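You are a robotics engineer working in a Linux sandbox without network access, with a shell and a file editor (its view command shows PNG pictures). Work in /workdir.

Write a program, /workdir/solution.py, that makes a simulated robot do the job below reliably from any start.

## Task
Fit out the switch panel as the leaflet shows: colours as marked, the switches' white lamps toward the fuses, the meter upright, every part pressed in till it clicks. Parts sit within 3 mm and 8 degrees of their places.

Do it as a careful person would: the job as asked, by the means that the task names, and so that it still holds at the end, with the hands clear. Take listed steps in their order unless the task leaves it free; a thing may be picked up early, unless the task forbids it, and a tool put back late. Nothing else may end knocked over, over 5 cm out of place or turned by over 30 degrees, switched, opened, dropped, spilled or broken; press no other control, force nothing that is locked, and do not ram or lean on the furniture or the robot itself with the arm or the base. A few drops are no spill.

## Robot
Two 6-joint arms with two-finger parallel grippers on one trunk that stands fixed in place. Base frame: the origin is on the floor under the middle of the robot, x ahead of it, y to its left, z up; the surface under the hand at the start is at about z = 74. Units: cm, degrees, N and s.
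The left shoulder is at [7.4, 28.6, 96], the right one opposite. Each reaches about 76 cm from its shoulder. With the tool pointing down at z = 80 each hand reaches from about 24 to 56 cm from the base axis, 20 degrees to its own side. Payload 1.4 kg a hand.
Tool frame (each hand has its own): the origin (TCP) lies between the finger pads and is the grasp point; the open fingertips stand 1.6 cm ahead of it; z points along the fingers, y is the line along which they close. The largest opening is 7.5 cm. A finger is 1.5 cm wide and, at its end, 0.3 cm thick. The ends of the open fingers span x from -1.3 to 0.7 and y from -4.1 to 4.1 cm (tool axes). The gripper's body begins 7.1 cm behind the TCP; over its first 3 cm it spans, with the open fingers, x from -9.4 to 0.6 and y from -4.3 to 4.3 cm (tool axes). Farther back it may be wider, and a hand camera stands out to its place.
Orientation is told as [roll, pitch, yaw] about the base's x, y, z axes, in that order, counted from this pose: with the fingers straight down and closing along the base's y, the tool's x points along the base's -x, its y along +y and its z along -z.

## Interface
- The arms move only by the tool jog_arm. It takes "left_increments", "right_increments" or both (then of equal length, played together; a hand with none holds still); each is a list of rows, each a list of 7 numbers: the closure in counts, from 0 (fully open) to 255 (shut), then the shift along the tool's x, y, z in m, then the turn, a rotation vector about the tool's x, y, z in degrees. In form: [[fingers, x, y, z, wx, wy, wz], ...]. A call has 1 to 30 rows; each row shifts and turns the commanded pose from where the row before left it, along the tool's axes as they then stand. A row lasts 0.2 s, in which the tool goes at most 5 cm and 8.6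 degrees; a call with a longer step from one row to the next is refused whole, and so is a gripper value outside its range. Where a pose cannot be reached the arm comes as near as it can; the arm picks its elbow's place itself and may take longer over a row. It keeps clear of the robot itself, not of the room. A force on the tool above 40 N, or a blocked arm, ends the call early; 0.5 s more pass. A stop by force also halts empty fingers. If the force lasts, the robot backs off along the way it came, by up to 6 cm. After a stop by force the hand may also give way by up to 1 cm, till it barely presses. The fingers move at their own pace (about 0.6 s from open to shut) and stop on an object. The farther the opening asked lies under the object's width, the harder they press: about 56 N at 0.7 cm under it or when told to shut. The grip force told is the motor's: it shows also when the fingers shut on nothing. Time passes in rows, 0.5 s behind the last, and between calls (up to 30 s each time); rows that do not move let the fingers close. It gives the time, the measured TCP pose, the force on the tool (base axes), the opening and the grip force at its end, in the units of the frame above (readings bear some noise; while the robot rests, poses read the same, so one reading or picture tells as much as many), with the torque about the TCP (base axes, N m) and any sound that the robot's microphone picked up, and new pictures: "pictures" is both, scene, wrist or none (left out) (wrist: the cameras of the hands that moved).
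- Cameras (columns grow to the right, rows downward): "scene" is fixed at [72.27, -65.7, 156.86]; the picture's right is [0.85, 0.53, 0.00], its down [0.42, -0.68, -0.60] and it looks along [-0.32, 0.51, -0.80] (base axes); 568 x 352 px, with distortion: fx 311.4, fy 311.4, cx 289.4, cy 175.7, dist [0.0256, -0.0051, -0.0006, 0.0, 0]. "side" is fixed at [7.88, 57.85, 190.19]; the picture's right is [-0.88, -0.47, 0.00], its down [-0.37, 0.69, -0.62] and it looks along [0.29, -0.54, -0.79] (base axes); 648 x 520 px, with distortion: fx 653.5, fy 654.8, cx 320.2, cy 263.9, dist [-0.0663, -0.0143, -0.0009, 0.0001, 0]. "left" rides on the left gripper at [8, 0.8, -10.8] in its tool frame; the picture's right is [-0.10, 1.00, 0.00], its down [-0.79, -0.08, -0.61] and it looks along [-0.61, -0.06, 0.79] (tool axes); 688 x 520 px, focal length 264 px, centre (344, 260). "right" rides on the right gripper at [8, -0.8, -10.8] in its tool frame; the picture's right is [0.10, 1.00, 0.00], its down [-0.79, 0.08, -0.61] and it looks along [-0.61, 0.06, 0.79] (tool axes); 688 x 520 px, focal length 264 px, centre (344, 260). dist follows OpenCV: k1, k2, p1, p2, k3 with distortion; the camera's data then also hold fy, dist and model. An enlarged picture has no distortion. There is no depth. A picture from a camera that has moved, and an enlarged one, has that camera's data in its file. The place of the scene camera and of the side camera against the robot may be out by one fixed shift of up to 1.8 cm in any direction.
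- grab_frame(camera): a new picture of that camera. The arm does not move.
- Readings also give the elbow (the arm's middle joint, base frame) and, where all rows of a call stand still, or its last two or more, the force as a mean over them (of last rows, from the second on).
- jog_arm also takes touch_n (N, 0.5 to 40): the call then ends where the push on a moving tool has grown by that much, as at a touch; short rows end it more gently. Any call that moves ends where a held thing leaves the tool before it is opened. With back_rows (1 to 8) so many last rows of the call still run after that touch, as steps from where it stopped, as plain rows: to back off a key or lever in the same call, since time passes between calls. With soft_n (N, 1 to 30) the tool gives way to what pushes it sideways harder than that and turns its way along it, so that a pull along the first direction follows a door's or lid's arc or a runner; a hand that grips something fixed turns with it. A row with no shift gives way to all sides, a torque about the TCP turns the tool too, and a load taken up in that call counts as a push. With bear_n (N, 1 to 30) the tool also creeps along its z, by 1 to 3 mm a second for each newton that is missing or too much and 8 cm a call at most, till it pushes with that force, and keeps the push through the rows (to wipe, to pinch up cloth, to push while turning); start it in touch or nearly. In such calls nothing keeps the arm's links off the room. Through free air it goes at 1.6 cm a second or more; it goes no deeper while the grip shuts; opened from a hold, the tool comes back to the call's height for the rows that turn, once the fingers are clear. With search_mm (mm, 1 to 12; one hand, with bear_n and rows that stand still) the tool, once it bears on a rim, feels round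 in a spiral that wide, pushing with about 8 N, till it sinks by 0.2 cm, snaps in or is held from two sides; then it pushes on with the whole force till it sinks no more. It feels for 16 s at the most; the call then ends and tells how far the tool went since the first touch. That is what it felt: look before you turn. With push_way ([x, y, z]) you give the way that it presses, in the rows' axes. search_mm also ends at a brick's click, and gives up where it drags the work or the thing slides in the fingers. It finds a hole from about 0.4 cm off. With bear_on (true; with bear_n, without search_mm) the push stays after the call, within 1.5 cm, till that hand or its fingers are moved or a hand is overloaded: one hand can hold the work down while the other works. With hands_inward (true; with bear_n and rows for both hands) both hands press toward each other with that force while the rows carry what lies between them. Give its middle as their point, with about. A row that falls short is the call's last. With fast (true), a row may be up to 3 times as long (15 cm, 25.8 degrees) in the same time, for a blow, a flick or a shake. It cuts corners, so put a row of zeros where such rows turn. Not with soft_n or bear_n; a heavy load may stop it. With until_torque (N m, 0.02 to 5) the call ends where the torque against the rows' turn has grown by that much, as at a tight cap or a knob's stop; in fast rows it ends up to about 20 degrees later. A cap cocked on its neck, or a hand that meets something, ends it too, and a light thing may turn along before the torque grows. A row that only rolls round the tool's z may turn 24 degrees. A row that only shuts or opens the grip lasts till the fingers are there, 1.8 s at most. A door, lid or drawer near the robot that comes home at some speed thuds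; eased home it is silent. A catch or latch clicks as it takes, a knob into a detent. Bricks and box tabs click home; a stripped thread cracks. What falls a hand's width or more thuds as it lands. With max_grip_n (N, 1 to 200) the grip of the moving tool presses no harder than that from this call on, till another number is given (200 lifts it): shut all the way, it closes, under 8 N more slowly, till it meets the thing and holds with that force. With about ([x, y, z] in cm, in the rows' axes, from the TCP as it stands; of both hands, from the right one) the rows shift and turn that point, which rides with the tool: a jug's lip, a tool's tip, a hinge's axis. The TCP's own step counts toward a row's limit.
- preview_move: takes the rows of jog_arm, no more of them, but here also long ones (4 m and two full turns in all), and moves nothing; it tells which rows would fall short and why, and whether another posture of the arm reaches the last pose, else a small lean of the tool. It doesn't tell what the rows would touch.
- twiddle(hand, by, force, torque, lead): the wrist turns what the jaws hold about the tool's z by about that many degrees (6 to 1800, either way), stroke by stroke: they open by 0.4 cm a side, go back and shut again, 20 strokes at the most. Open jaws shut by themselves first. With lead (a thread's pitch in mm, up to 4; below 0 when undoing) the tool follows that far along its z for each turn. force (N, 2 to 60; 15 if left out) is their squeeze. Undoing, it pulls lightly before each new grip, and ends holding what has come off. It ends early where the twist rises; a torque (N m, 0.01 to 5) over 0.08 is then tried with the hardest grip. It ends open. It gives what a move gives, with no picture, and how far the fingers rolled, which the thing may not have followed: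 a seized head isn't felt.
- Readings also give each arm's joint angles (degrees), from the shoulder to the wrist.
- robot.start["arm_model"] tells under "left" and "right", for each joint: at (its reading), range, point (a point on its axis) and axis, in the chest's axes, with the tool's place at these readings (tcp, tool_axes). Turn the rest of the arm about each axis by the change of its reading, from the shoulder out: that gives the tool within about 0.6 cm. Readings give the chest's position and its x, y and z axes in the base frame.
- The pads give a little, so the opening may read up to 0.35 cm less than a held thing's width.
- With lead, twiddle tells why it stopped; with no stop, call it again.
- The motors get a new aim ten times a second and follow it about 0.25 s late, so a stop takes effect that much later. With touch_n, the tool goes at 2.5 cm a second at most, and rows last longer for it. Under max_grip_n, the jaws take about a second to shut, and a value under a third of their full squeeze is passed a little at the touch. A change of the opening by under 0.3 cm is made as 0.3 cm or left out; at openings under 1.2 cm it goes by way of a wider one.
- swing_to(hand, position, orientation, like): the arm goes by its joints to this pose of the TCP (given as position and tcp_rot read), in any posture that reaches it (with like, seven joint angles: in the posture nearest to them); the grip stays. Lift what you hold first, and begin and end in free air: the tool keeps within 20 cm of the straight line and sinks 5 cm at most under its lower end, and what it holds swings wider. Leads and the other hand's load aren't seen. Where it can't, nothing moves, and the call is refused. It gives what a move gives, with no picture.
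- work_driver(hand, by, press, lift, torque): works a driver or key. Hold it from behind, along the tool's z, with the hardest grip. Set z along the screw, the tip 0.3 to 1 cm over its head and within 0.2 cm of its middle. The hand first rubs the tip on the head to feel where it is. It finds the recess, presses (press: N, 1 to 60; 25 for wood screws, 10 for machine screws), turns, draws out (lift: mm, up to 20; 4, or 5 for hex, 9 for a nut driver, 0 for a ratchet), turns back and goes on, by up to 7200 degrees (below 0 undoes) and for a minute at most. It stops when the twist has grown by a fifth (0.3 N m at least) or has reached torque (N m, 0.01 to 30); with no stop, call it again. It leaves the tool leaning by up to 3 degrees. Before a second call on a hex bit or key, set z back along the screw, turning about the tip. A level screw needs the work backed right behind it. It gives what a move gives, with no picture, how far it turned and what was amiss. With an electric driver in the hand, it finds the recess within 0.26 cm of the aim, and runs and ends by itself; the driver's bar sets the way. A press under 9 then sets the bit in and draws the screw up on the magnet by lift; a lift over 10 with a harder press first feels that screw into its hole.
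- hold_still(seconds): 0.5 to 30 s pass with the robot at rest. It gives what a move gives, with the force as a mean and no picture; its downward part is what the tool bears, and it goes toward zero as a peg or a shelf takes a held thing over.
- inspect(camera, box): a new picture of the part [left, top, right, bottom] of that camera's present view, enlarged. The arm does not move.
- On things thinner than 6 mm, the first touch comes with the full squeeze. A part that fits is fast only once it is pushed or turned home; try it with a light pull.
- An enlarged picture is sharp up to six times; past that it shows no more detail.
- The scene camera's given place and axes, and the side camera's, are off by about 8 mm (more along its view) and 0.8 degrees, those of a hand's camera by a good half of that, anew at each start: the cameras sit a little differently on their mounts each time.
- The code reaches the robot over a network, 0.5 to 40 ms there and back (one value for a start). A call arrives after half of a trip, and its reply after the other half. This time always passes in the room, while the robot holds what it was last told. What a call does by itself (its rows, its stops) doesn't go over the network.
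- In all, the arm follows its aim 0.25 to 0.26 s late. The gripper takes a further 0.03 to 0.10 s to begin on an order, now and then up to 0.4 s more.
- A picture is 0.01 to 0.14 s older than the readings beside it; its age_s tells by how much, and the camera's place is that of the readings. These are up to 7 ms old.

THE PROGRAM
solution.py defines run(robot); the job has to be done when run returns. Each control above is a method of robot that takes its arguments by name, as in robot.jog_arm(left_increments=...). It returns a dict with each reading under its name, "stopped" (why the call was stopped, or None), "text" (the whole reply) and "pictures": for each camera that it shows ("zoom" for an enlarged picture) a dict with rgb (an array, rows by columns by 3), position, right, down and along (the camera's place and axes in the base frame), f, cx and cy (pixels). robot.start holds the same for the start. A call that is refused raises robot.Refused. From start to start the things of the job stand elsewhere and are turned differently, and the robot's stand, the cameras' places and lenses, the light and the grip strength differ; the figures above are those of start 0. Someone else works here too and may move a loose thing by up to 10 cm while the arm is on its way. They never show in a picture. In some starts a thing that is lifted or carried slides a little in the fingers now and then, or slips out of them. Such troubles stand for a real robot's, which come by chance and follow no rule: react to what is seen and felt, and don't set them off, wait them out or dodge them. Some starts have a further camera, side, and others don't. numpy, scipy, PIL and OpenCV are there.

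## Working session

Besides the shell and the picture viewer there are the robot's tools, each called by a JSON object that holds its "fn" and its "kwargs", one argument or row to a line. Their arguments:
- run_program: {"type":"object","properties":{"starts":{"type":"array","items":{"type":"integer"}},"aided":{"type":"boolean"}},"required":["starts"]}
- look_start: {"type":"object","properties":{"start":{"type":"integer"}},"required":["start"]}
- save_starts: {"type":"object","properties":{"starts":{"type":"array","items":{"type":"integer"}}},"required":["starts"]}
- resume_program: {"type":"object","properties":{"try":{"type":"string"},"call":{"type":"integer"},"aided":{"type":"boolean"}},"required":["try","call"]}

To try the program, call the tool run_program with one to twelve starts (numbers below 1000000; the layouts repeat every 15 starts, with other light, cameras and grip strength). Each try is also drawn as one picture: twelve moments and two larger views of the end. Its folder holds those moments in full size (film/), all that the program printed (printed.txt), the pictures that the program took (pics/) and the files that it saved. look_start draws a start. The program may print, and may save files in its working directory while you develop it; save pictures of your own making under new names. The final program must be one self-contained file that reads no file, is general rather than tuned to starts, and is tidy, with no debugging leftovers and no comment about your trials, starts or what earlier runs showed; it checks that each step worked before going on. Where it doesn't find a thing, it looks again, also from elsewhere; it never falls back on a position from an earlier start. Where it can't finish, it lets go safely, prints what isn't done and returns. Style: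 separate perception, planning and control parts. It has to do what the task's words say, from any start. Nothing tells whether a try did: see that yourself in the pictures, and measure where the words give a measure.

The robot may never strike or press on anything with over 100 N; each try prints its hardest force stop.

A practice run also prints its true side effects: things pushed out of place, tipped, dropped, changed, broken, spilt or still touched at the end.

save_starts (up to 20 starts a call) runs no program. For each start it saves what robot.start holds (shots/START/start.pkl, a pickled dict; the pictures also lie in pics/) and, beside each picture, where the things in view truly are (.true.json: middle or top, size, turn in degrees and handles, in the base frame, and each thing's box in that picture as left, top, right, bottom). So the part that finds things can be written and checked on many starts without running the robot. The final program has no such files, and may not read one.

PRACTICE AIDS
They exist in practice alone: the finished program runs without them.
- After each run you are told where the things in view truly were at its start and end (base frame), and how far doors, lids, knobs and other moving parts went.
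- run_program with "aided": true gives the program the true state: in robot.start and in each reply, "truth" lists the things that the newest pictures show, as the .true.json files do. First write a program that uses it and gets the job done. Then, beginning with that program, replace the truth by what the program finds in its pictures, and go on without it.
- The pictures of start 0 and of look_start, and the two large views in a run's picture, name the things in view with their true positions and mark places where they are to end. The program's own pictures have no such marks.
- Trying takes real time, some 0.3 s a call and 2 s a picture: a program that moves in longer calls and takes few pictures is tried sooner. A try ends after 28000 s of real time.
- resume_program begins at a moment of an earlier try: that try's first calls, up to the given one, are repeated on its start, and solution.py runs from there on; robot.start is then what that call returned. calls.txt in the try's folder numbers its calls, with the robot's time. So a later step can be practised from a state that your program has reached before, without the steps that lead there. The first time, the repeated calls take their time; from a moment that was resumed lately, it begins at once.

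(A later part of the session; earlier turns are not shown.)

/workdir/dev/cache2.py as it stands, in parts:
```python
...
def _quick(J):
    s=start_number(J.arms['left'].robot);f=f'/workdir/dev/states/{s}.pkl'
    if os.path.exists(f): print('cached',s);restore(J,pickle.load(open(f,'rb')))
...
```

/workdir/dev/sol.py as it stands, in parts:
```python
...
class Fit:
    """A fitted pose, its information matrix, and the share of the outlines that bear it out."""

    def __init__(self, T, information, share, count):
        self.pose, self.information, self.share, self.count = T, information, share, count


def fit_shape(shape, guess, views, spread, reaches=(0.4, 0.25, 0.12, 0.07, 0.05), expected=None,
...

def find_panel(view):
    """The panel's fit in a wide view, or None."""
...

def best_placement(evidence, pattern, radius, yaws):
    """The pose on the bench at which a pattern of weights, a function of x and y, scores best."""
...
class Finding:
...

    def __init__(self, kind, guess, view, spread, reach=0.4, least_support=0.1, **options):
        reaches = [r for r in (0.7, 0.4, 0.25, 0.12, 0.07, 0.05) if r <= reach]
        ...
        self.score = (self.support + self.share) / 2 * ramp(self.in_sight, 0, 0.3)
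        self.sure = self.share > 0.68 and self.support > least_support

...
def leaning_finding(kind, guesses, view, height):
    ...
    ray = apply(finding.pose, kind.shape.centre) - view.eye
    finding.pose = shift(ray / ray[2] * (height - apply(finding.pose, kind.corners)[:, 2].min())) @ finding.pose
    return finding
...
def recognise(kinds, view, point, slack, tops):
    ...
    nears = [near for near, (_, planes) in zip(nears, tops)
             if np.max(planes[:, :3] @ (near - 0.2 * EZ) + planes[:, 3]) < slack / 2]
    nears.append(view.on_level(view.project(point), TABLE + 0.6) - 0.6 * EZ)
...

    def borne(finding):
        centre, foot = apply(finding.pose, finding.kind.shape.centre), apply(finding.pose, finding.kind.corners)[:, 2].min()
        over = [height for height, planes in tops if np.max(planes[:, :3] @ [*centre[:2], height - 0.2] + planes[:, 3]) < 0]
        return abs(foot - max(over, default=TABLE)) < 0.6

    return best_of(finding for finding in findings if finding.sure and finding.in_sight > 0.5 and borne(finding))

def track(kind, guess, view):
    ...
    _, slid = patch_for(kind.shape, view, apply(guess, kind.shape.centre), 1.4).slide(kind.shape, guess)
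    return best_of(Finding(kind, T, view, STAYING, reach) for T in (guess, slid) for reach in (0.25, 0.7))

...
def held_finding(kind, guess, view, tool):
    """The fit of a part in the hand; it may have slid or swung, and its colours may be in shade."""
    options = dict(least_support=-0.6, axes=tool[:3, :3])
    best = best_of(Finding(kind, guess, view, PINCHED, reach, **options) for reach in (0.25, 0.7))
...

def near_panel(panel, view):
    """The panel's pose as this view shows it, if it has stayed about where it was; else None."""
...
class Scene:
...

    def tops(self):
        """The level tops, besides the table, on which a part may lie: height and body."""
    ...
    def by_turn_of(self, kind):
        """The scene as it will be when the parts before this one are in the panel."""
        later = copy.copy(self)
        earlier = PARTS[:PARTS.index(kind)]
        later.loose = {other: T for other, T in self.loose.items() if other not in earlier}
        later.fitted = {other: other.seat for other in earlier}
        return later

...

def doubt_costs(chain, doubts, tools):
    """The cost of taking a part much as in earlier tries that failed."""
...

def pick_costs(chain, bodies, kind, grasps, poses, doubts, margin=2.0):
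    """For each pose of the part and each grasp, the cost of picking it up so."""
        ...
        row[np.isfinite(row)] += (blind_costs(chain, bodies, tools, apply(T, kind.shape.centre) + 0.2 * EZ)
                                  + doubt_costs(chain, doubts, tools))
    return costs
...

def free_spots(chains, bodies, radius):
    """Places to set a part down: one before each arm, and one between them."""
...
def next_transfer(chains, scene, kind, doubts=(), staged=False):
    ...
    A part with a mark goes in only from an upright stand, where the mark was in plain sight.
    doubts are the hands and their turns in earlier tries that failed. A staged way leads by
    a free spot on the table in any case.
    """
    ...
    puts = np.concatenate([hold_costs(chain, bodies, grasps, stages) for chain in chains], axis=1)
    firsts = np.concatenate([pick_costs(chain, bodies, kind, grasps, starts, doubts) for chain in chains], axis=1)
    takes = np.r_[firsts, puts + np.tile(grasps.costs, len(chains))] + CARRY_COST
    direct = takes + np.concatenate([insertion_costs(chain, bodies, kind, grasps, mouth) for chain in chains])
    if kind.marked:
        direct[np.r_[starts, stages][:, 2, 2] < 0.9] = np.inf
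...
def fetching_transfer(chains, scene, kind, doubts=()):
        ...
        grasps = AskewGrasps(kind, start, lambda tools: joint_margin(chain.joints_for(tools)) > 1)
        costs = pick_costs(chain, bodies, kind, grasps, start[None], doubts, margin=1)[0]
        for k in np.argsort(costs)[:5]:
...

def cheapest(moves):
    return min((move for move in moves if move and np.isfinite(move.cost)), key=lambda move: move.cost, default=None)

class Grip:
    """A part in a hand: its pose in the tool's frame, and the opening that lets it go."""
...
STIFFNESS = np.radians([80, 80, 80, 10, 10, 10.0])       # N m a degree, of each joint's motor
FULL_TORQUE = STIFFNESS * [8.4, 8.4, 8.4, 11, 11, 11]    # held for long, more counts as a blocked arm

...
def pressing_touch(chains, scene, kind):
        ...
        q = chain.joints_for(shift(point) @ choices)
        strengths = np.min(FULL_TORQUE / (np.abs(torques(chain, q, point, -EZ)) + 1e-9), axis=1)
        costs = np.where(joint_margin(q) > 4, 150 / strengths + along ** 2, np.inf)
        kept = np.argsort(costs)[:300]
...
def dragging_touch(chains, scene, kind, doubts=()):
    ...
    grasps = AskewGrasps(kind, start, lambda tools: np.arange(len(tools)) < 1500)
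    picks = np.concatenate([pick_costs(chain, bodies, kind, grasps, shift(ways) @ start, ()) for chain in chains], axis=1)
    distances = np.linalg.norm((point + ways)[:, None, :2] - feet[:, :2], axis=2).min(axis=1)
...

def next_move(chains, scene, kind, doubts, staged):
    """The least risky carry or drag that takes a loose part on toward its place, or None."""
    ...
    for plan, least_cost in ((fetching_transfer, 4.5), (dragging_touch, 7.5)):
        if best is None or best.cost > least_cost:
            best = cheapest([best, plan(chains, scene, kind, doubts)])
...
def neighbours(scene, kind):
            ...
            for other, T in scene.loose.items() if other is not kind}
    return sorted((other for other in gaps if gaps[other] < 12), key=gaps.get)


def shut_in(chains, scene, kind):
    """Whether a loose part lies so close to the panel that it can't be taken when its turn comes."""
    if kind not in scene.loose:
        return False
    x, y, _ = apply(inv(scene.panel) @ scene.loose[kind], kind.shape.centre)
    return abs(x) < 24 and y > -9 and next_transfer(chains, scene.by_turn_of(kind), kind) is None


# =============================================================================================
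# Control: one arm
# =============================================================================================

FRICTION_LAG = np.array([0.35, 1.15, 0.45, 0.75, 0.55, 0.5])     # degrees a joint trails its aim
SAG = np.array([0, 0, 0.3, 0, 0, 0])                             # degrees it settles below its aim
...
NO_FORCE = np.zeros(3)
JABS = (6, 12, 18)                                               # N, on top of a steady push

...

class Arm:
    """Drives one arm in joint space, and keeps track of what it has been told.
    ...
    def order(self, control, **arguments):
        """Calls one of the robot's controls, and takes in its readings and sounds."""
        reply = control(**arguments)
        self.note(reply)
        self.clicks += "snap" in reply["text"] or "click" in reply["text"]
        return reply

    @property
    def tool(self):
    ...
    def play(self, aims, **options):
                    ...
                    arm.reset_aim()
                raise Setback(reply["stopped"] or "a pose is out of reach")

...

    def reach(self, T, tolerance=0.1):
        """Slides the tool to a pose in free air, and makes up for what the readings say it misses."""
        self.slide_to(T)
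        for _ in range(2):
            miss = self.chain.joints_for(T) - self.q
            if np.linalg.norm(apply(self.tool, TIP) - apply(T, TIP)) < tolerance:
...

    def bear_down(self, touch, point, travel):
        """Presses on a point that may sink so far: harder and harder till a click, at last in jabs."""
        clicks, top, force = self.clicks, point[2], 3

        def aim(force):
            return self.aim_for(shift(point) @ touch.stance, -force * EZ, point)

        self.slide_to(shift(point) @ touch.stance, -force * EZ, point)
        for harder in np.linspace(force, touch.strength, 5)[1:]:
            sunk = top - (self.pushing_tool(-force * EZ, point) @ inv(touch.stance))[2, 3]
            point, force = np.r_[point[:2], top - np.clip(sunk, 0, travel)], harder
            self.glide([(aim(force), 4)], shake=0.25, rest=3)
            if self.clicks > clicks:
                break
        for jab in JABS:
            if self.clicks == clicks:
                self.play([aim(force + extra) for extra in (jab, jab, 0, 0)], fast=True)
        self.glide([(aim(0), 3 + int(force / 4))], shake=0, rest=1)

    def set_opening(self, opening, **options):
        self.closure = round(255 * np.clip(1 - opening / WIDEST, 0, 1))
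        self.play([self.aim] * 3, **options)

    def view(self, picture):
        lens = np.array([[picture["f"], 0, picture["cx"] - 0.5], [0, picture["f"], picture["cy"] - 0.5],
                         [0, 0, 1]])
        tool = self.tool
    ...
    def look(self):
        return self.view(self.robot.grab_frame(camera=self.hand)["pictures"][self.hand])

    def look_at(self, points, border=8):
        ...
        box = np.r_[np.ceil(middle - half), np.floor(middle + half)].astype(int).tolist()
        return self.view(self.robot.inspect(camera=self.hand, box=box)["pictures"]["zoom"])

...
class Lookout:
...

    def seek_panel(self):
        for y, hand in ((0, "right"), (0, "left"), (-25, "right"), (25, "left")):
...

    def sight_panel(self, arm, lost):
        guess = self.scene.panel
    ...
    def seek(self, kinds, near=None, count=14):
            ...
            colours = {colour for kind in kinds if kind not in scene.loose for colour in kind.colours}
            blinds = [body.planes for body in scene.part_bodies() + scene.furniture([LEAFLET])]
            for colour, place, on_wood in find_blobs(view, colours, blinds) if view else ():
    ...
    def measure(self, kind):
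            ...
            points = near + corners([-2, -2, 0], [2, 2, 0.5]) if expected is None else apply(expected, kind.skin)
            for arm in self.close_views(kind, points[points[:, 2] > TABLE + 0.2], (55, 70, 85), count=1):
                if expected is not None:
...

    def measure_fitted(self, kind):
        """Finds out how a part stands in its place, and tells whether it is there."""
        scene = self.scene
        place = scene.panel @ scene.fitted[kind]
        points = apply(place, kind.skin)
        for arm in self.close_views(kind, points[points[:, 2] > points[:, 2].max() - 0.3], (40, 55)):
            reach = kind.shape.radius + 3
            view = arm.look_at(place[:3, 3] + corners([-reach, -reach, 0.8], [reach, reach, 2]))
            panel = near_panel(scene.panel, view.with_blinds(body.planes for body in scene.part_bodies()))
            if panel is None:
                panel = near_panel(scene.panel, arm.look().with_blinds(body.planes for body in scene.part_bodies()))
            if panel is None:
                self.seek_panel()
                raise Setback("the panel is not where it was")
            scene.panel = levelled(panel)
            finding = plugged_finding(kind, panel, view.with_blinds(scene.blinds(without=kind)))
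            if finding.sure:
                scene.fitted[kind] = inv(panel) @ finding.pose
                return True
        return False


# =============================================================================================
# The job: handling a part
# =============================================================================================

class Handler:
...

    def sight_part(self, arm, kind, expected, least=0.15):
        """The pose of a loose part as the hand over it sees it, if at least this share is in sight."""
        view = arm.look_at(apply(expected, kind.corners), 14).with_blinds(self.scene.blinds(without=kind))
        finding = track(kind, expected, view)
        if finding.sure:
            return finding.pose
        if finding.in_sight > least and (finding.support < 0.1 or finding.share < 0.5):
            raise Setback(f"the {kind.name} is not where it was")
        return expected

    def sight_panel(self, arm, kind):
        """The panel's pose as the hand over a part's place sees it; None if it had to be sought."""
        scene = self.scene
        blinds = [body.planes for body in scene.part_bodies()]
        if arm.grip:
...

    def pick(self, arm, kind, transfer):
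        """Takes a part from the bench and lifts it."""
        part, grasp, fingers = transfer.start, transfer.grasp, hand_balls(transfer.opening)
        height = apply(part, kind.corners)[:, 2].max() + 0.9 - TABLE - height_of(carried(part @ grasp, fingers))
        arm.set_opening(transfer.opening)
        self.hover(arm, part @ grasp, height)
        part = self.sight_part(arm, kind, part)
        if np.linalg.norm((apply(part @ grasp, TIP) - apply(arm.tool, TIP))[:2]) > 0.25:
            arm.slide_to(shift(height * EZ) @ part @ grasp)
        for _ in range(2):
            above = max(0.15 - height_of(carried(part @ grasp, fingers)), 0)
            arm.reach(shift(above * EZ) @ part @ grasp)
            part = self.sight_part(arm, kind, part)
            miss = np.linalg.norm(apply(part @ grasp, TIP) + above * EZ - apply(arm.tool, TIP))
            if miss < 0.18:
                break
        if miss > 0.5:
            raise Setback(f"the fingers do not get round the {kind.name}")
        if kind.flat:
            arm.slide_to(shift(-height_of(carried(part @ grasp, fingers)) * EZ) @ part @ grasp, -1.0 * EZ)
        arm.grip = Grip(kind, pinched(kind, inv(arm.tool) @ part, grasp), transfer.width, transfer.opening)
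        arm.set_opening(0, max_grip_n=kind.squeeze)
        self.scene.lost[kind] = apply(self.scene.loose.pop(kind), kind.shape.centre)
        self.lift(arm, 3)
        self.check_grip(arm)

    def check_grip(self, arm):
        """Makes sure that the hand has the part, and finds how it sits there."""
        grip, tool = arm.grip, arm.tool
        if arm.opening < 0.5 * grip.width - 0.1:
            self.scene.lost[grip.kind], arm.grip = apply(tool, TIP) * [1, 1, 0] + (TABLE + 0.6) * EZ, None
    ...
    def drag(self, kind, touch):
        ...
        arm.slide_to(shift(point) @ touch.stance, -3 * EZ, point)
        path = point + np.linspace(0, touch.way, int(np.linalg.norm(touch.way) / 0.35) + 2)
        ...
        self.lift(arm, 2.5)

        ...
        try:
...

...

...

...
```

```bash
cd /workdir; python3 - <<'E'
import sys;sys.path.insert(0,'/workdir/dev')
from ed import *
between('g3_transfers',"def doubt_costs","def free_spots",'''def doubt_costs(chain, kind, doubts, grasps):
    """The cost of having the tool at these poses on a part, for being like tries that failed."""
    return sum((1.2 * ramp(np.einsum("gij,tij->gt", grasps[:, :3, :3], (kind.turns @ grasp)[:, :3, :3]).max(axis=1), 2.7, 2.95)
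                for hand, grasp in doubts if hand == chain.hand), np.zeros(len(grasps)))


def pick_costs(chain, bodies, kind, grasps, poses, margin=2.0):
    """For each pose of the part and each grasp, the cost of picking it up so."""
    costs = hold_costs(chain, bodies, grasps, poses, margin=margin) + grasps.costs
    for row, T in zip(costs, poses):
        possible = np.isfinite(row)
        row[possible] += blind_costs(chain, bodies, T @ grasps.poses[possible], apply(T, kind.shape.centre) + 0.2 * EZ)
    return costs


def insertion_costs(chain, bodies, kind, grasps, mouth):
    """For each grasp, the cost of putting the part into its place with it."""
    plain = hold_costs(chain, bodies, grasps, mouth @ np.array([shift(1.5 * EZ), HELD]), margin=5)
    tilted = hold_costs(chain, bodies, grasps, mouth @ np.array([Entry(kind, signs).swept for signs in SIGNS]))
    eye_heights = apply(grasps.poses, chain.mount[:3, 3])[:, 2]
    return plain.sum(axis=0) + np.minimum(np.sort(tilted, axis=0)[:2], 6).mean(axis=0) + 2 * ramp(eye_heights, 1, -3)


''')
sub('g3_transfers',"pick_costs(chain, bodies, kind, grasps, starts, doubts) for","pick_costs(chain, bodies, kind, grasps, starts) for")
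sub('g3_transfers',"""len(chains))] + CARRY_COST
""","""len(chains))] + CARRY_COST
    takes += np.concatenate([doubt_costs(chain, kind, doubts, grasps.poses) for chain in chains])
""")
sub('g3_transfers',"doubts are the hands and their turns in earlier tries that failed. A staged way leads by\n    a free spot on the table in any case.","doubts are the hands, and their poses on the part, of earlier tries that failed. A staged way\n    leads by a free spot on the table in any case.")
sub('g3_transfers',"costs = pick_costs(chain, bodies, kind, grasps, start[None], doubts, margin=1)[0]","costs = (pick_costs(chain, bodies, kind, grasps, start[None], margin=1)[0]\n                 + doubt_costs(chain, kind, doubts, grasps.poses))")
sub('g4_touches',"shift(ways) @ start, ()) for","shift(ways) @ start) for")
sub('g4_touches',"doubt_costs(chain, doubts, tools))","doubt_costs(chain, kind, doubts, inv(start) @ tools))")
sub('g4_touches',"FULL_TORQUE = STIFFNESS * [8.4, 8.4, 8.4, 11, 11, 11]    # held for long, more counts as a blocked arm","MOST_BEND, MOST_BEND_IN_ALL = 9.0, 11.8                 # degrees; more counts as a blocked arm")
sub('g4_touches',"""        strengths = np.min(FULL_TORQUE / (np.abs(torques(chain, q, point, -EZ)) + 1e-9), axis=1)
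""","""        bends = np.abs(torques(chain, q, point, -EZ)) / STIFFNESS
        strengths = np.minimum(MOST_BEND / bends.max(axis=1), MOST_BEND_IN_ALL / np.linalg.norm(bends, axis=1))
""")
between('g4_touches',"def shut_in",None,'''def shut_in(chains, scene, kind):
    """Whether a loose part lies so close to the panel that the parts before it would bar the way to it."""
    if kind not in scene.loose:
        return False
    x, y, _ = apply(inv(scene.panel) @ scene.loose[kind], kind.shape.centre)
    if abs(x) > 24 or y < -9:
        return False
    later = next_move(chains, scene.by_turn_of(kind), kind)
    if later and later.cost < 4.5:
        return False
    now = next_move(chains, scene, kind, staged=True)
    return now is not None and (later is None or later.cost > now.cost + 1)
''')
sub('g4_touches',"def next_move(chains, scene, kind, doubts, staged):","def next_move(chains, scene, kind, doubts=(), staged=False):")
# control
sub('h_control',"JABS = (6, 12, 18)                                               # N, on top of a steady push","JABS = (31, 37, 43)                                              # N; a jab is too short to block the arm")
sub('h_control','''        reply = control(**arguments)
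        self.note(reply)
        self.clicks += "snap" in reply["text"] or "click" in reply["text"]
        return reply
''','''        reply = control(**arguments)
        self.clicks += "snap" in reply["text"] or "click" in reply["text"]
        if self.hand + "_position" in reply:
            self.note(reply)
        return reply
''')
sub('h_control','self.view(self.robot.grab_frame(camera=self.hand)["pictures"][self.hand])','self.view(self.order(self.robot.grab_frame, camera=self.hand)["pictures"][self.hand])')
sub('h_control','self.view(self.robot.inspect(camera=self.hand, box=box)["pictures"]["zoom"])','self.view(self.order(self.robot.inspect, camera=self.hand, box=box)["pictures"]["zoom"])')
sub('h_control',"def reach(self, T, tolerance=0.1):","def reach(self, T, tolerance=0.1, tries=2):")
sub('h_control',"""        for _ in range(2):
            miss = self.chain""","""        for _ in range(tries):
            miss = self.chain""")
sub('h_control','''class Arm:''','''class Stop(Setback):
    """The robot has ended a move early."""


class Arm:''')
sub('h_control','raise Setback(reply["stopped"] or "a pose is out of reach")','raise Stop(reply["stopped"] or "a pose is out of reach")')
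between('h_control',"    def bear_down","    def set_opening",'''    def bear_down(self, touch, point, travel):
        """Presses on a point that may sink so far: harder and harder till a click, at last in jabs."""
        clicks, top, force = self.clicks, point[2], 0

        def aim(force):
            return self.aim_for(shift(point) @ touch.stance, -force * EZ, point)

        for harder in [*np.linspace(0, touch.strength, 4)[1:], *JABS]:
            if self.clicks > clicks:
                break
            if not force:
                force = 3
                self.slide_to(shift(point) @ touch.stance, -force * EZ, point)
            sunk = top - (self.pushing_tool(-force * EZ, point) @ inv(touch.stance))[2, 3]
            point, steady = np.r_[point[:2], top - np.clip(sunk, 0, travel)], min(harder, touch.strength)
            try:
                if steady > force:
                    self.glide([(aim(steady), 2 + int(steady - force) // 3)], shake=0.25, rest=3)
                force = steady
                if harder > steady and self.clicks == clicks:
                    self.play([aim(steady + share * (harder - steady)) for share in (0.6, 1, 1, 0.5, 0)], fast=True)
            except Stop:
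                force = 0
        self.glide([(aim(0), 3 + int(force / 4))], shake=0, rest=1)

''')
# handling
between('j_handling',"    def sight_part","    def sight_panel",'''    def sight_part(self, arm, kind, expected, least=0.15):
        """The pose of a loose part as the hand over it sees it, if at least this share is in sight."""
        view = arm.look_at(apply(expected, kind.corners), 14).with_blinds(self.scene.blinds(without=kind))
        finding = track(kind, expected, view)
        if finding.sure:
            T = finding.pose
            return about(apply(T, kind.shape.centre), pose(align(T[:3, :3] @ expected[2, :3], EZ))) @ T
        if finding.in_sight > least and (finding.support < 0.1 or finding.share < 0.5):
            raise Setback(f"the {kind.name} is not where it was")
        return expected

''')
between('j_handling',"    def pick","    def check_grip",'''    def pick(self, arm, kind, transfer):
        """Takes a part from the bench and lifts it."""
        part, grasp, fingers = transfer.start, transfer.grasp, hand_balls(transfer.opening)
        clearance = height_of(carried(part @ grasp, fingers)) + TABLE - foot_of(kind, part)
        height = np.ptp(apply(part, kind.corners)[:, 2]) + 0.9 - clearance
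        above = np.clip(0.15 - clearance, 0, 0.15) * EZ
        arm.set_opening(transfer.opening)
        self.hover(arm, part @ grasp, height)
        part = self.sight_part(arm, kind, part)
        if np.linalg.norm((apply(part @ grasp, TIP) - apply(arm.tool, TIP))[:2]) > 0.25:
            arm.slide_to(shift(height * EZ) @ part @ grasp)
        for _ in range(2):
            arm.reach(shift(above) @ part @ grasp)
            part = self.sight_part(arm, kind, part)
            miss = np.linalg.norm(apply(part @ grasp, TIP) + above - apply(arm.tool, TIP))
            if miss < 0.18:
                break
        if miss > 0.5:
            raise Setback(f"the fingers do not get round the {kind.name}")
        if kind.flat:
            arm.slide_to(shift(-np.clip(clearance, 0, 0.3) * EZ) @ part @ grasp, -1.0 * EZ)
        in_hand = inv(arm.tool) @ part
        arm.grip = Grip(kind, in_hand, transfer.width, transfer.opening)
        arm.set_opening(0, max_grip_n=kind.squeeze)
        arm.grip.pose = pinched(kind, in_hand, grasp, square=arm.opening < transfer.width + 0.1)
        self.scene.lost[kind] = apply(self.scene.loose.pop(kind), kind.shape.centre)
        self.lift(arm, 3)
        self.check_grip(arm)

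''')
between('f3_recognising',"def pinched","def held_finding",'''def pinched(kind, in_hand, grasp, square):
    """A part's pose in the hand after the jaws have centred it, and maybe squared it up."""
    along = in_hand[1, :3]
    axis = np.sign(along) * (np.abs(along) == np.abs(along).max())
    planned = angle_between(grasp[:3, 1], axis) < 1
    T = about(TIP, pose(align(in_hand[:3, :3] @ axis, EY))) @ in_hand if square or planned else in_hand
    return shift(-apply(T, apply(grasp, TIP) if planned else kind.shape.centre)[1] * EY) @ T


''')
sub('j_handling',"arm.reach(shift(point + (0 if kind.bite else 0.4) * EZ) @ touch.stance)","arm.reach(shift(point + (0 if kind.bite else 0.4) * EZ) @ touch.stance, tries=4)")
sub('j_handling',"""        path = point + np.linspace""","""        self.scene.loose[kind] = grounded(kind, part)
        path = point + np.linspace""")
sub('j_handling',"- point * [1, 1, 0]) @ part\n","- point * [1, 1, 0]) @ grounded(kind, part)\n")
sub('j_handling',"        self.scene.loose[kind] = grounded(kind, part)\n        path","        path")
E
grep -n "def grounded" -A8 src/f3_recognising.py; sed -n '/f18 held/p' runs/026_start5/log.txt; python3 mont.py v/a.png 3 450 runs/026_start5/f018.jpg runs/026_start5/f019.jpg runs/026_start5/f020.jpg runs/026_start0/f031.jpg runs/026_start0/f045.jpg runs/026_start4/f074.jpg
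```

```text
133:def grounded(kind, T):
134-    """A part's pose as seen, rid of the slight errors that would have it hang over the table or sink in."""
135-    foot = apply(T, kind.corners)[:, 2].min() - TABLE
136-    if abs(foot) > 0.7:
137-        return T
138-    rest = settled(kind, T)
139-    return rest if angle_between(rest[2, :3], T[2, :3]) < 6 else shift(-foot * EZ) @ T
   f18 held_ orange fuse su-0.76 sh0.94 in0.9 [ 0.53 -0.05  0.14 -0.    0.04  0.01] UNSURE
```

View /workdir/v/a.png

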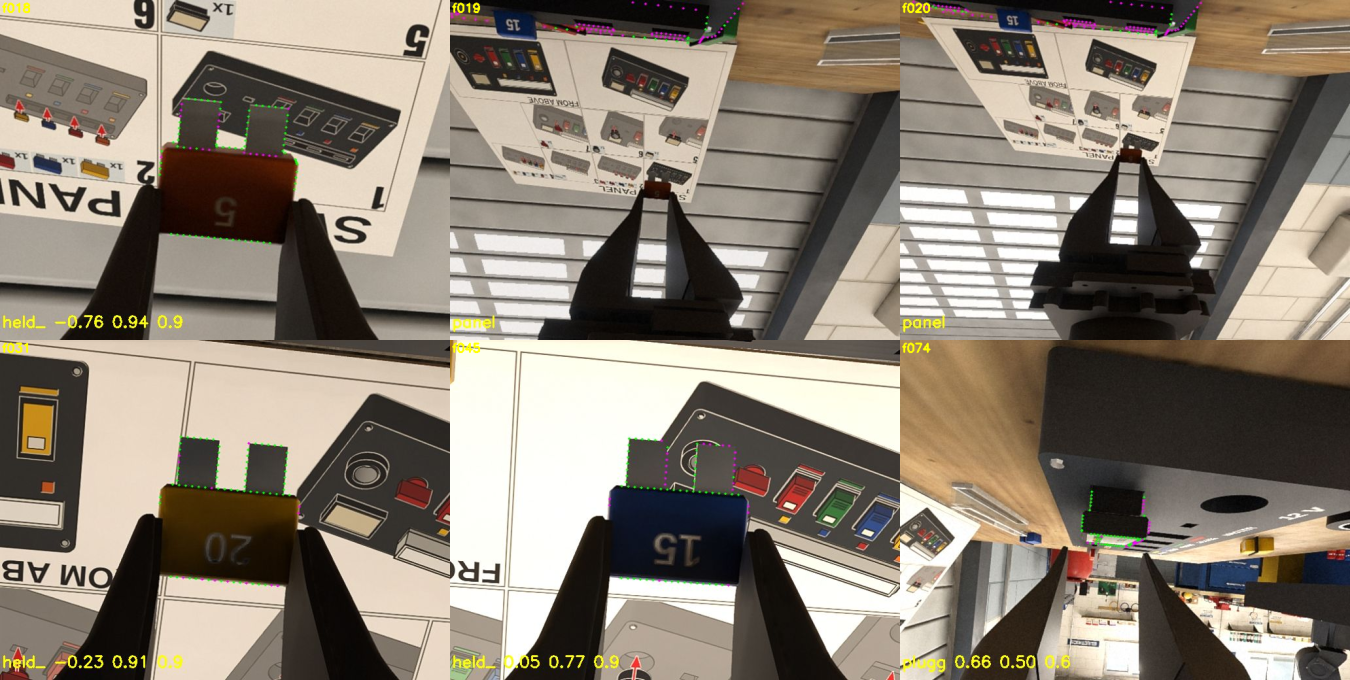

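```bash
cd /workdir; python3 - <<'E'
import sys;sys.path.insert(0,'/workdir/dev')
from ed import *
sub('f3_recognising',"self.sure = self.share > 0.68 and self.support > least_support","self.sure = self.share > 0.68 and self.support > least_support or self.share > 0.88 and known")
sub('f3_recognising',"reach=0.4, least_support=0.1, **options):","reach=0.4, least_support=0.1, known=False, **options):")
sub('f3_recognising','''bear it out."""

    def __init__(self, kind, guess''','''bear it out.

    Where it is known which part to expect, very good outlines do without the colours.
    """

    def __init__(self, kind, guess''')
sub('f3_recognising',"Finding(kind, T, view, STAYING, reach) for","Finding(kind, T, view, STAYING, reach, known=True) for")
sub('f3_recognising',"options = dict(least_support=-0.6, axes","options = dict(least_support=-0.6, known=True, axes")
sub('f3_recognising','''def near_panel''','''def stuck_finding(kind, panel, view):
    """The fit of a part that has stuck at a slant in the mouth of its place."""
    return best_of(Finding(kind, panel @ kind.mouth @ turn(axis, angle) @ shift(-0.2 * EZ), view, LEANING)
                   for axis in (EX, EY) for angle in (-24, -12, 12, 24))


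def near_panel''')
sub('f3_recognising',"foot = apply(T, kind.corners)[:, 2].min() - TABLE","foot = foot_of(kind, T) - TABLE")
sub('f3_recognising',"(height - apply(finding.pose, kind.corners)[:, 2].min())","(height - foot_of(kind, finding.pose))")
between('f3_recognising',"    def borne","    return best_of(finding for",'''    def borne(finding):
        x, y, _ = apply(finding.pose, finding.kind.shape.centre)
        under = [height for height, planes in tops if depth_in(planes, [x, y, height - 0.2]) > 0]
        return abs(foot_of(finding.kind, finding.pose) - max(under, default=TABLE)) < 0.6

''')
sub('f3_recognising',"if np.max(planes[:, :3] @ (near - 0.2 * EZ) + planes[:, 3]) < slack / 2]","if depth_in(planes, near - 0.2 * EZ) > -slack / 2]")
between('f2_finding',"def find_panel","def best_placement",'''def find_panel(view, filled=()):
    """The panel's fit in a wide view, or None. The places of the filled kinds do not count."""
    logs, seen = level_map(view, TABLE + PANEL_HEIGHT)
    dark = likeness("black", logs) * seen * (MAP_X[:, None] > 28) * (MAP_X[:, None] < 72)
    dark = cv2.GaussianBlur(dark.astype(np.float32), (0, 0), 5 / MAP_STEP)
    near = map_points(TABLE)[np.unravel_index(dark.argmax(), dark.shape)]
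    shape = Shape([prism for prism in PANEL.prisms if not any(
        np.allclose(prism.outline.mean(axis=0), kind.mouth[:2, 3], atol=0.1) for kind in filled)], 0.25)
    fits = [fit_shape(shape, guess, [view], [5, 5, 8, 3, 3, 3], (1.5, 1, 0.7, 0.4, 0.25, 0.15))
            for guess in rough_poses(shape, [shift(PANEL_HEIGHT * EZ)], view, near, 7, count=3)]
    best = max(fits, key=lambda fit: fit.share * (fit.count > 150))
    return best if best.share > 0.5 and best.count > 150 else None


''')
between('i_looking',"    def seek_panel","    def sight_panel",'''    def seek_panel(self, within=0.0):
        """Finds the panel from high above; a known pose is kept if it holds within so many cm."""
        scene = self.scene
        first = self.active.hand if self.active else "right"
        for y, hand in ((0, first), (0, "left" if first == "right" else "right"), (-25, "right"), (25, "left")):
            view = self.overlook(self.arms[hand], 50, y)
            seen = near_panel(scene.panel, view.with_blinds(scene.part_blinds())) if scene.surveyed else None
            if seen is None:
                fit = find_panel(view, scene.fitted)
                seen = fit and fit.pose
            if seen is not None:
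                if not within or np.abs(apply(levelled(seen), PANEL_SPOTS) - apply(scene.panel, PANEL_SPOTS)).max() > within:
                    scene.panel = levelled(seen)
                return
        raise Setback("the panel is not to be seen")

''')
sub('g3_transfers','''    def tops(self):''','''    def part_blinds(self):
        return [body.planes for body in self.part_bodies()]

    def print_blinds(self):
        """The leaflet, and the coloured marks on the panel: they are not to be taken for parts."""
        return ([body.planes for body in self.furniture([LEAFLET])]
                + [moved_planes(self.panel, prism.planes) for prism in PANEL.prisms if prism.colour in TINTS])

    def without(self, kinds):
        """The scene with these loose parts gone."""
        other = copy.copy(self)
        other.loose = {kind: T for kind, T in self.loose.items() if kind not in kinds}
        return other

    def tops(self):''')
between('g3_transfers',"        later = copy.copy(self)","        return later",'''        earlier = PARTS[:PARTS.index(kind)]
        later = self.without(earlier)
        later.fitted = {other: other.seat for other in earlier}
''')
sub('i_looking',"blinds = [body.planes for body in scene.part_bodies() + scene.furniture([LEAFLET])]","blinds = scene.part_blinds() + scene.print_blinds()")
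sub('i_looking',"points[points[:, 2] > TABLE + 0.2], (55, 70, 85)","points[points[:, 2] > points[:, 2].mean()], (55, 70, 85)")
between('i_looking',"    def measure_fitted",None,'''    def measure_fitted(self, kind):
        """Finds out how a part stands in its place; if it does not, it counts as loose or lost."""
        scene = self.scene
        place = scene.panel @ scene.fitted[kind]
        points, stuck = apply(place, kind.skin), []
        for arm in self.close_views(kind, points[points[:, 2] > points[:, 2].max() - 0.3], (40, 55)):
            reach = kind.shape.radius + 3
            view = arm.look_at(place[:3, 3] + corners([-reach, -reach, 0.8], [reach, reach, 2]))
            panel = near_panel(scene.panel, view.with_blinds(scene.part_blinds()))
            if panel is None:
                panel = near_panel(scene.panel, arm.look().with_blinds(scene.part_blinds()))
            if panel is None:
                raise Setback("the panel is not where it was")
            scene.panel, view = levelled(panel), view.with_blinds(scene.blinds(without=kind))
            finding = plugged_finding(kind, panel, view)
            if finding.sure and angle_between(finding.pose[:3, 2], panel[:3, 2]) < 7:
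                scene.fitted[kind] = inv(panel) @ finding.pose
                return
            stuck.append(stuck_finding(kind, panel, view))
        del scene.fitted[kind]
        scene.lost[kind] = apply(place, kind.shape.centre)
        if stuck and best_of(stuck).sure:
            scene.loose[kind] = best_of(stuck).pose
        raise Setback(f"the {kind.name} does not stand in its place")
''')
sub('j_handling',"blinds = [body.planes for body in scene.part_bodies()]","blinds = scene.part_blinds()")
sub('g4_touches',"far=12)","far=16)");sub('g4_touches',"gaps[other] < 12","gaps[other] < 16")
sub('g4_touches','''def shut_in''','''def in_the_way(chains, scene, kind, cost):
    """A neighbour that is worth moving first, as the part is so costly to take; or None."""
    movable = [other for other in neighbours(scene, kind)[:3]
               if cost_of(next_move(chains, scene, other, staged=True)) < cost]
    for count in range(len(movable)):
        if cost_of(next_move(chains, scene.without(movable[:count + 1]), kind)) < cost - 2:
            return movable[count]
    return None


def shut_in''')
between('g4_touches',"    later = next_move(chains, scene.by_turn_of",None,'''    later = cost_of(next_move(chains, scene.by_turn_of(kind), kind))
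    return later > 4.5 and later > cost_of(next_move(chains, scene, kind, staged=True)) + 1
''')
sub('g4_touches',"if best is None or best.cost > least_cost:","if cost_of(best) > least_cost:")
between('g3_transfers',"def cheapest","class Grip",'''def cost_of(move):
    return move.cost if move else np.inf


def cheapest(moves):
    return min((move for move in moves if np.isfinite(cost_of(move))), key=cost_of, default=None)


''')
between('k_job',"class Job","def run",'''class Job:
    """Takes the parts to their places in the leaflet's order, and gets over setbacks on the way."""

    def __init__(self, robot):
        self.lookout = Lookout(robot)
        self.handler = Handler(self.lookout)
        self.scene, self.chains, self.arms = self.lookout.scene, self.lookout.chains, self.lookout.arms
        self.troubles = (Setback, robot.Refused, ValueError)
        self.doubts = {kind: [] for kind in PARTS}
        self.done = set()

    def works(self, step, *arguments):
        try:
            step(*arguments)
            return True
        except self.troubles as trouble:
            print(f"Setback: {trouble}")
            return False

    def attempt(self, step, *arguments):
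        """Carries out a step and tells whether it worked; if not, frees the hands and checks the panel."""
        if self.works(step, *arguments):
            return True
        for arm in sorted(self.arms.values(), key=lambda arm: arm is not self.lookout.active):
            any(self.works(self.handler.free_hand, arm) for _ in range(3))
        if self.scene.surveyed:
            self.works(self.lookout.seek_panel, 0.6)
        return False

    def survey(self):
        self.lookout.stand_by()
        self.lookout.calibrate_arms()
        self.lookout.survey_furniture()
        self.lookout.seek(PARTS)
        self.scene.surveyed = True

    def carry(self, kind, transfer):
        arm = self.arms[transfer.hand]
        self.doubts[kind].append((transfer.hand, transfer.grasp))
        self.handler.pick(arm, kind, transfer)
        if transfer.purpose == "fit":
            self.handler.insert(arm)
        else:
            self.handler.put_down(arm, transfer.goal)
        self.doubts[kind].pop()

    def drag(self, kind, touch):
        """Drags a part, and looks whether it came along."""
        start = self.scene.loose[kind]
        self.doubts[kind].append((touch.hand, inv(start) @ shift(touch.point) @ touch.stance))
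        self.handler.drag(kind, touch)
        self.lookout.measure(kind)
        if np.linalg.norm(top_of(kind, self.scene.loose[kind]) - touch.point) > np.linalg.norm(touch.way) / 2:
            self.doubts[kind].pop()

    def advance(self, kind, staged=False):
        """Takes a loose part one step toward its place, or a neighbour out of the way."""
        self.lookout.measure(kind)
        move = next_move(self.chains, self.scene, kind, self.doubts[kind], staged)
        other = cost_of(move) > 8 and in_the_way(self.chains, self.scene, kind, cost_of(move))
        if other:
            self.lookout.measure(other)
            kind, move = other, next_move(self.chains, self.scene, other, self.doubts[other], staged=True)
        if move is None:
            raise Setback(f"there is no way to take the {kind.name}")
        if isinstance(move, Touch):
            self.drag(kind, move)
        else:
            self.carry(kind, move)

    def clear_ahead(self):
        """Fetches the parts that those before them, once in the panel, would put out of reach."""
        for kind in PARTS[1:]:
            for _ in range(3):
                if not shut_in(self.chains, self.scene, kind):
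                    break
                self.attempt(self.advance, kind, True)

    def push_home(self, kind):
        self.lookout.measure_fitted(kind)
        self.handler.press(kind)

    def clicks(self):
        return sum(arm.clicks for arm in self.arms.values())

    def fit(self, kind):
        """Works on a part till it has clicked home, or there is no more hope."""
        scene, presses, searches = self.scene, 0, 0
        for _ in range(20):
            clicks, standing = self.clicks(), kind in scene.fitted
            self.attempt(self.push_home if standing else self.advance, kind)
            if kind in scene.fitted and self.clicks() > clicks:
                scene.fitted[kind] = kind.seat
                self.done.add(kind)
            presses += standing
            searches = 0 if kind in scene.loose or kind in scene.fitted else searches + 1
            if kind in self.done or presses > 5 or searches > 3:
                return

    def work(self):
        if any(self.attempt(self.survey) for _ in range(3)):
            self.clear_ahead()
            for kind in PARTS:
                if kind is not FUSE_COVER or all(fuse in self.scene.fitted for fuse in FUSES):
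                    self.fit(kind)
        self.attempt(self.lookout.park)
        return [kind for kind in PARTS if kind not in self.done]


''')
sub('/workdir/dev/spy.py'," presses={s.presses[k]}","")
sub('/workdir/dev/spy.py',"""            r=f(**k);CALLS[0]+=1""","""            if CALLS[0]>CAP: raise KeyboardInterrupt
            r=f(**k);CALLS[0]+=1""")
sub('/workdir/dev/spy.py',"SHOTS=[];","CAP=1250;SHOTS=[];")
sub('/workdir/dev/spy.py',"    try: _run(Counted(robot))\n","    try: _run(Counted(robot))\n    except KeyboardInterrupt: print('CAPPED')\n")
sub('/workdir/dev/spy.py',"{t.purpose} {t.hand}","{t.purpose} c{t.cost:.1f} {t.hand}")
sub('/workdir/dev/spy.py',"{k.name} {t.hand} {t.point}","{k.name} c{t.cost:.1f} {t.hand} {t.point}")
sub('/workdir/dev/spy.py',"    if len(sightings)==20: print(","    if len(sightings)==20: pickle.dump([(s.chain.hand,s.q,s.in_camera,s.whitening) for s in sightings]+[{s.chain.hand:(s.chain.foot,s.chain.given_mount,s.chain.fingertips,s.chain.errors) for s in sightings},r],open('sightings.pkl','wb'));print(")
sub('/workdir/dev/spy.py',"_spy('plugged_finding',2);","_spy('plugged_finding',2);_spy('stuck_finding',2);")
sub('/workdir/dev/spy.py',"if name[0]=='p' else","if name[0] in 'ps' else")
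sub('/workdir/dev/spy.py',"if n=='jog_arm' and x:","if x and (n=='jog_arm' or 'snap' in r['text']):")
E
python3 build.py dev/log.py dev/spy.py; python3 -m pyflakes dev/sol.py 2>&1 | head; cd dev; python3 t5.py 0 5 | cut -c1-150; python3 - <<'E'
import pickle
st=pickle.load(open('/workdir/shots/0/start.pkl','rb'));print(st.keys())
E
```

```text
2644 lines
python3.13: No module named pyflakes
== 0 [ 48.5 -10. ]
0 orange fuse [ 61. -15.] turn r24>24 c3.0 | fit r33>57 c0.0 t4
0 red fuse [ 67. -45.] turn r42>42 c4.2 | fit r33>57 c0.1 t1
0 blue fuse [ 48. -32.] turn r0>0 c2.2 | fit r33>57 c0.1 t1
0 yellow fuse [ 29. -27.] turn r6>6 c2.2 | fit r33>57 c0.0 t1
0 fuse cover [66. 18.] fetch l19>19 c3.8 | turn l6>6 c0.9 | fit r24>24 c0.0 t13
0 yellow switch [40. 20.] turn l6>6 c2.7 | turn l42>42 c1.8 | fit l15>15 c0.0 t13
0 blue switch [34. -2.] turn r42>42 c1.9 | fit r12>12 c0.1 t4
0 green switch [50. 25.] turn l27>57 c2.2 | fit r6>6 c0.0 t4
0 red switch [63.  1.] turn l42>42 c3.6 | turn r42>42 c1.8 | fit r3>3 c0.0 t7
0 volt meter [ 36. -39.] fit r6>6 c0.1 t5
0 power outlet [ 47. -46.] fit r3>3 c0.0 t3
0 master key [ 54. -32.] fetch r18>18 c4.1 g0.6 | fit r38>72 c0.5 t4
== 5 [48.5 10. ]
5 orange fuse [ 37. -15.] turn r0>0 c2.2 | fit l33>57 c0.1 t1
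5 red fuse [57. 13.] turn l18>18 c6.3 g0.1 BLIND | fit l33>57 c0.0 t3
5 blue fuse [36. 12.] turn l0>0 c2.1 | fit l33>57 c0.0 t1
5 yellow fuse [ 77. -15.] DRAG r55 way[-12. -12.] c10.3 | turn r33>33 c3.3 | fit r33>57 c0.0 t4
5 fuse cover [60. 44.] fetch l15>15 c2.9 | fit l18>18 c0.0 t6
5 yellow switch [36. 30.] turn l36>48 c1.8 | fit l0>0 c0.0 t5
5 blue switch [47. 36.] turn l42>42 c1.8 | fit l3>3 c0.0 t5
5 green switch [62. 25.] turn l22>22 c2.9 | turn l42>42 c1.8 | fit l3>3 c0.0 t7
5 red switch [62. 12.] turn l27>27 c3.3 | turn l36>48 c1.8 | fit l6>6 c0.0 t7
5 volt meter [33. -4.] fit l24>24 c0.0 t2
5 power outlet [ 44. -29.] fit r12>12 c0.0 t1
5 master key [61. -2.] turn r34>34 c1.7 | fit r38>72 c0.1 t1
dict_keys(['stopped', 'text', 'time', 'left_position', 'left_tcp_rot', 'left_ft_force', 'left_ft_torque', 'left_opening', 'left_finger_force', 'left_joint angles', 'left_elbow', 'right_position', 'right_tcp_rot', 'right_ft_force', 'right_ft_torque', 'right_opening', 'right_finger_force', 'right_joint angles', 'right_elbow', 'chest position', 'chest axes', 'pictures', 'arm_model'])
```

```bash
cd /workdir; cat > dev/names.py <<'E'
import ast,builtins,sys
src=open('/workdir/dev/sol.py').read();t=ast.parse(src)
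defined=set(dir(builtins));used={}
for n in ast.walk(t):
    if isinstance(n,(ast.FunctionDef,ast.ClassDef)): defined.add(n.name)
    elif isinstance(n,ast.arg): defined.add(n.arg)
    elif isinstance(n,ast.alias): defined.add((n.asname or n.name).split('.')[0])
    elif isinstance(n,ast.ExceptHandler) and n.name: defined.add(n.name)
    elif isinstance(n,ast.Name):
        if isinstance(n.ctx,ast.Store): defined.add(n.id)
        else: used[n.id]=n.lineno
print('undefined',[(k,v) for k,v in used.items() if k not in defined])
attrs={n.attr for n in ast.walk(t) if isinstance(n,ast.Attribute) and isinstance(n.ctx,ast.Load)}
top=[n.name for n in ast.walk(t) if isinstance(n,(ast.FunctionDef,ast.ClassDef))]+[x.id for n in t.body if isinstance(n,ast.Assign) for tg in n.targets for x in ast.walk(tg) if isinstance(x,ast.Name)]
print('unused',[n for n in top if n not in used and n not in attrs and n not in('run','__init__')])
print('unread attrs',sorted({n.attr for n in ast.walk(t) if isinstance(n,ast.Attribute) and isinstance(n.ctx,ast.Store)}-attrs))
print('long lines',sum(len(l)>110 for l in src.split('\n')))
E
python3 dev/names.py
```

```text
undefined []
unused []
unread attrs []
long lines 36
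```

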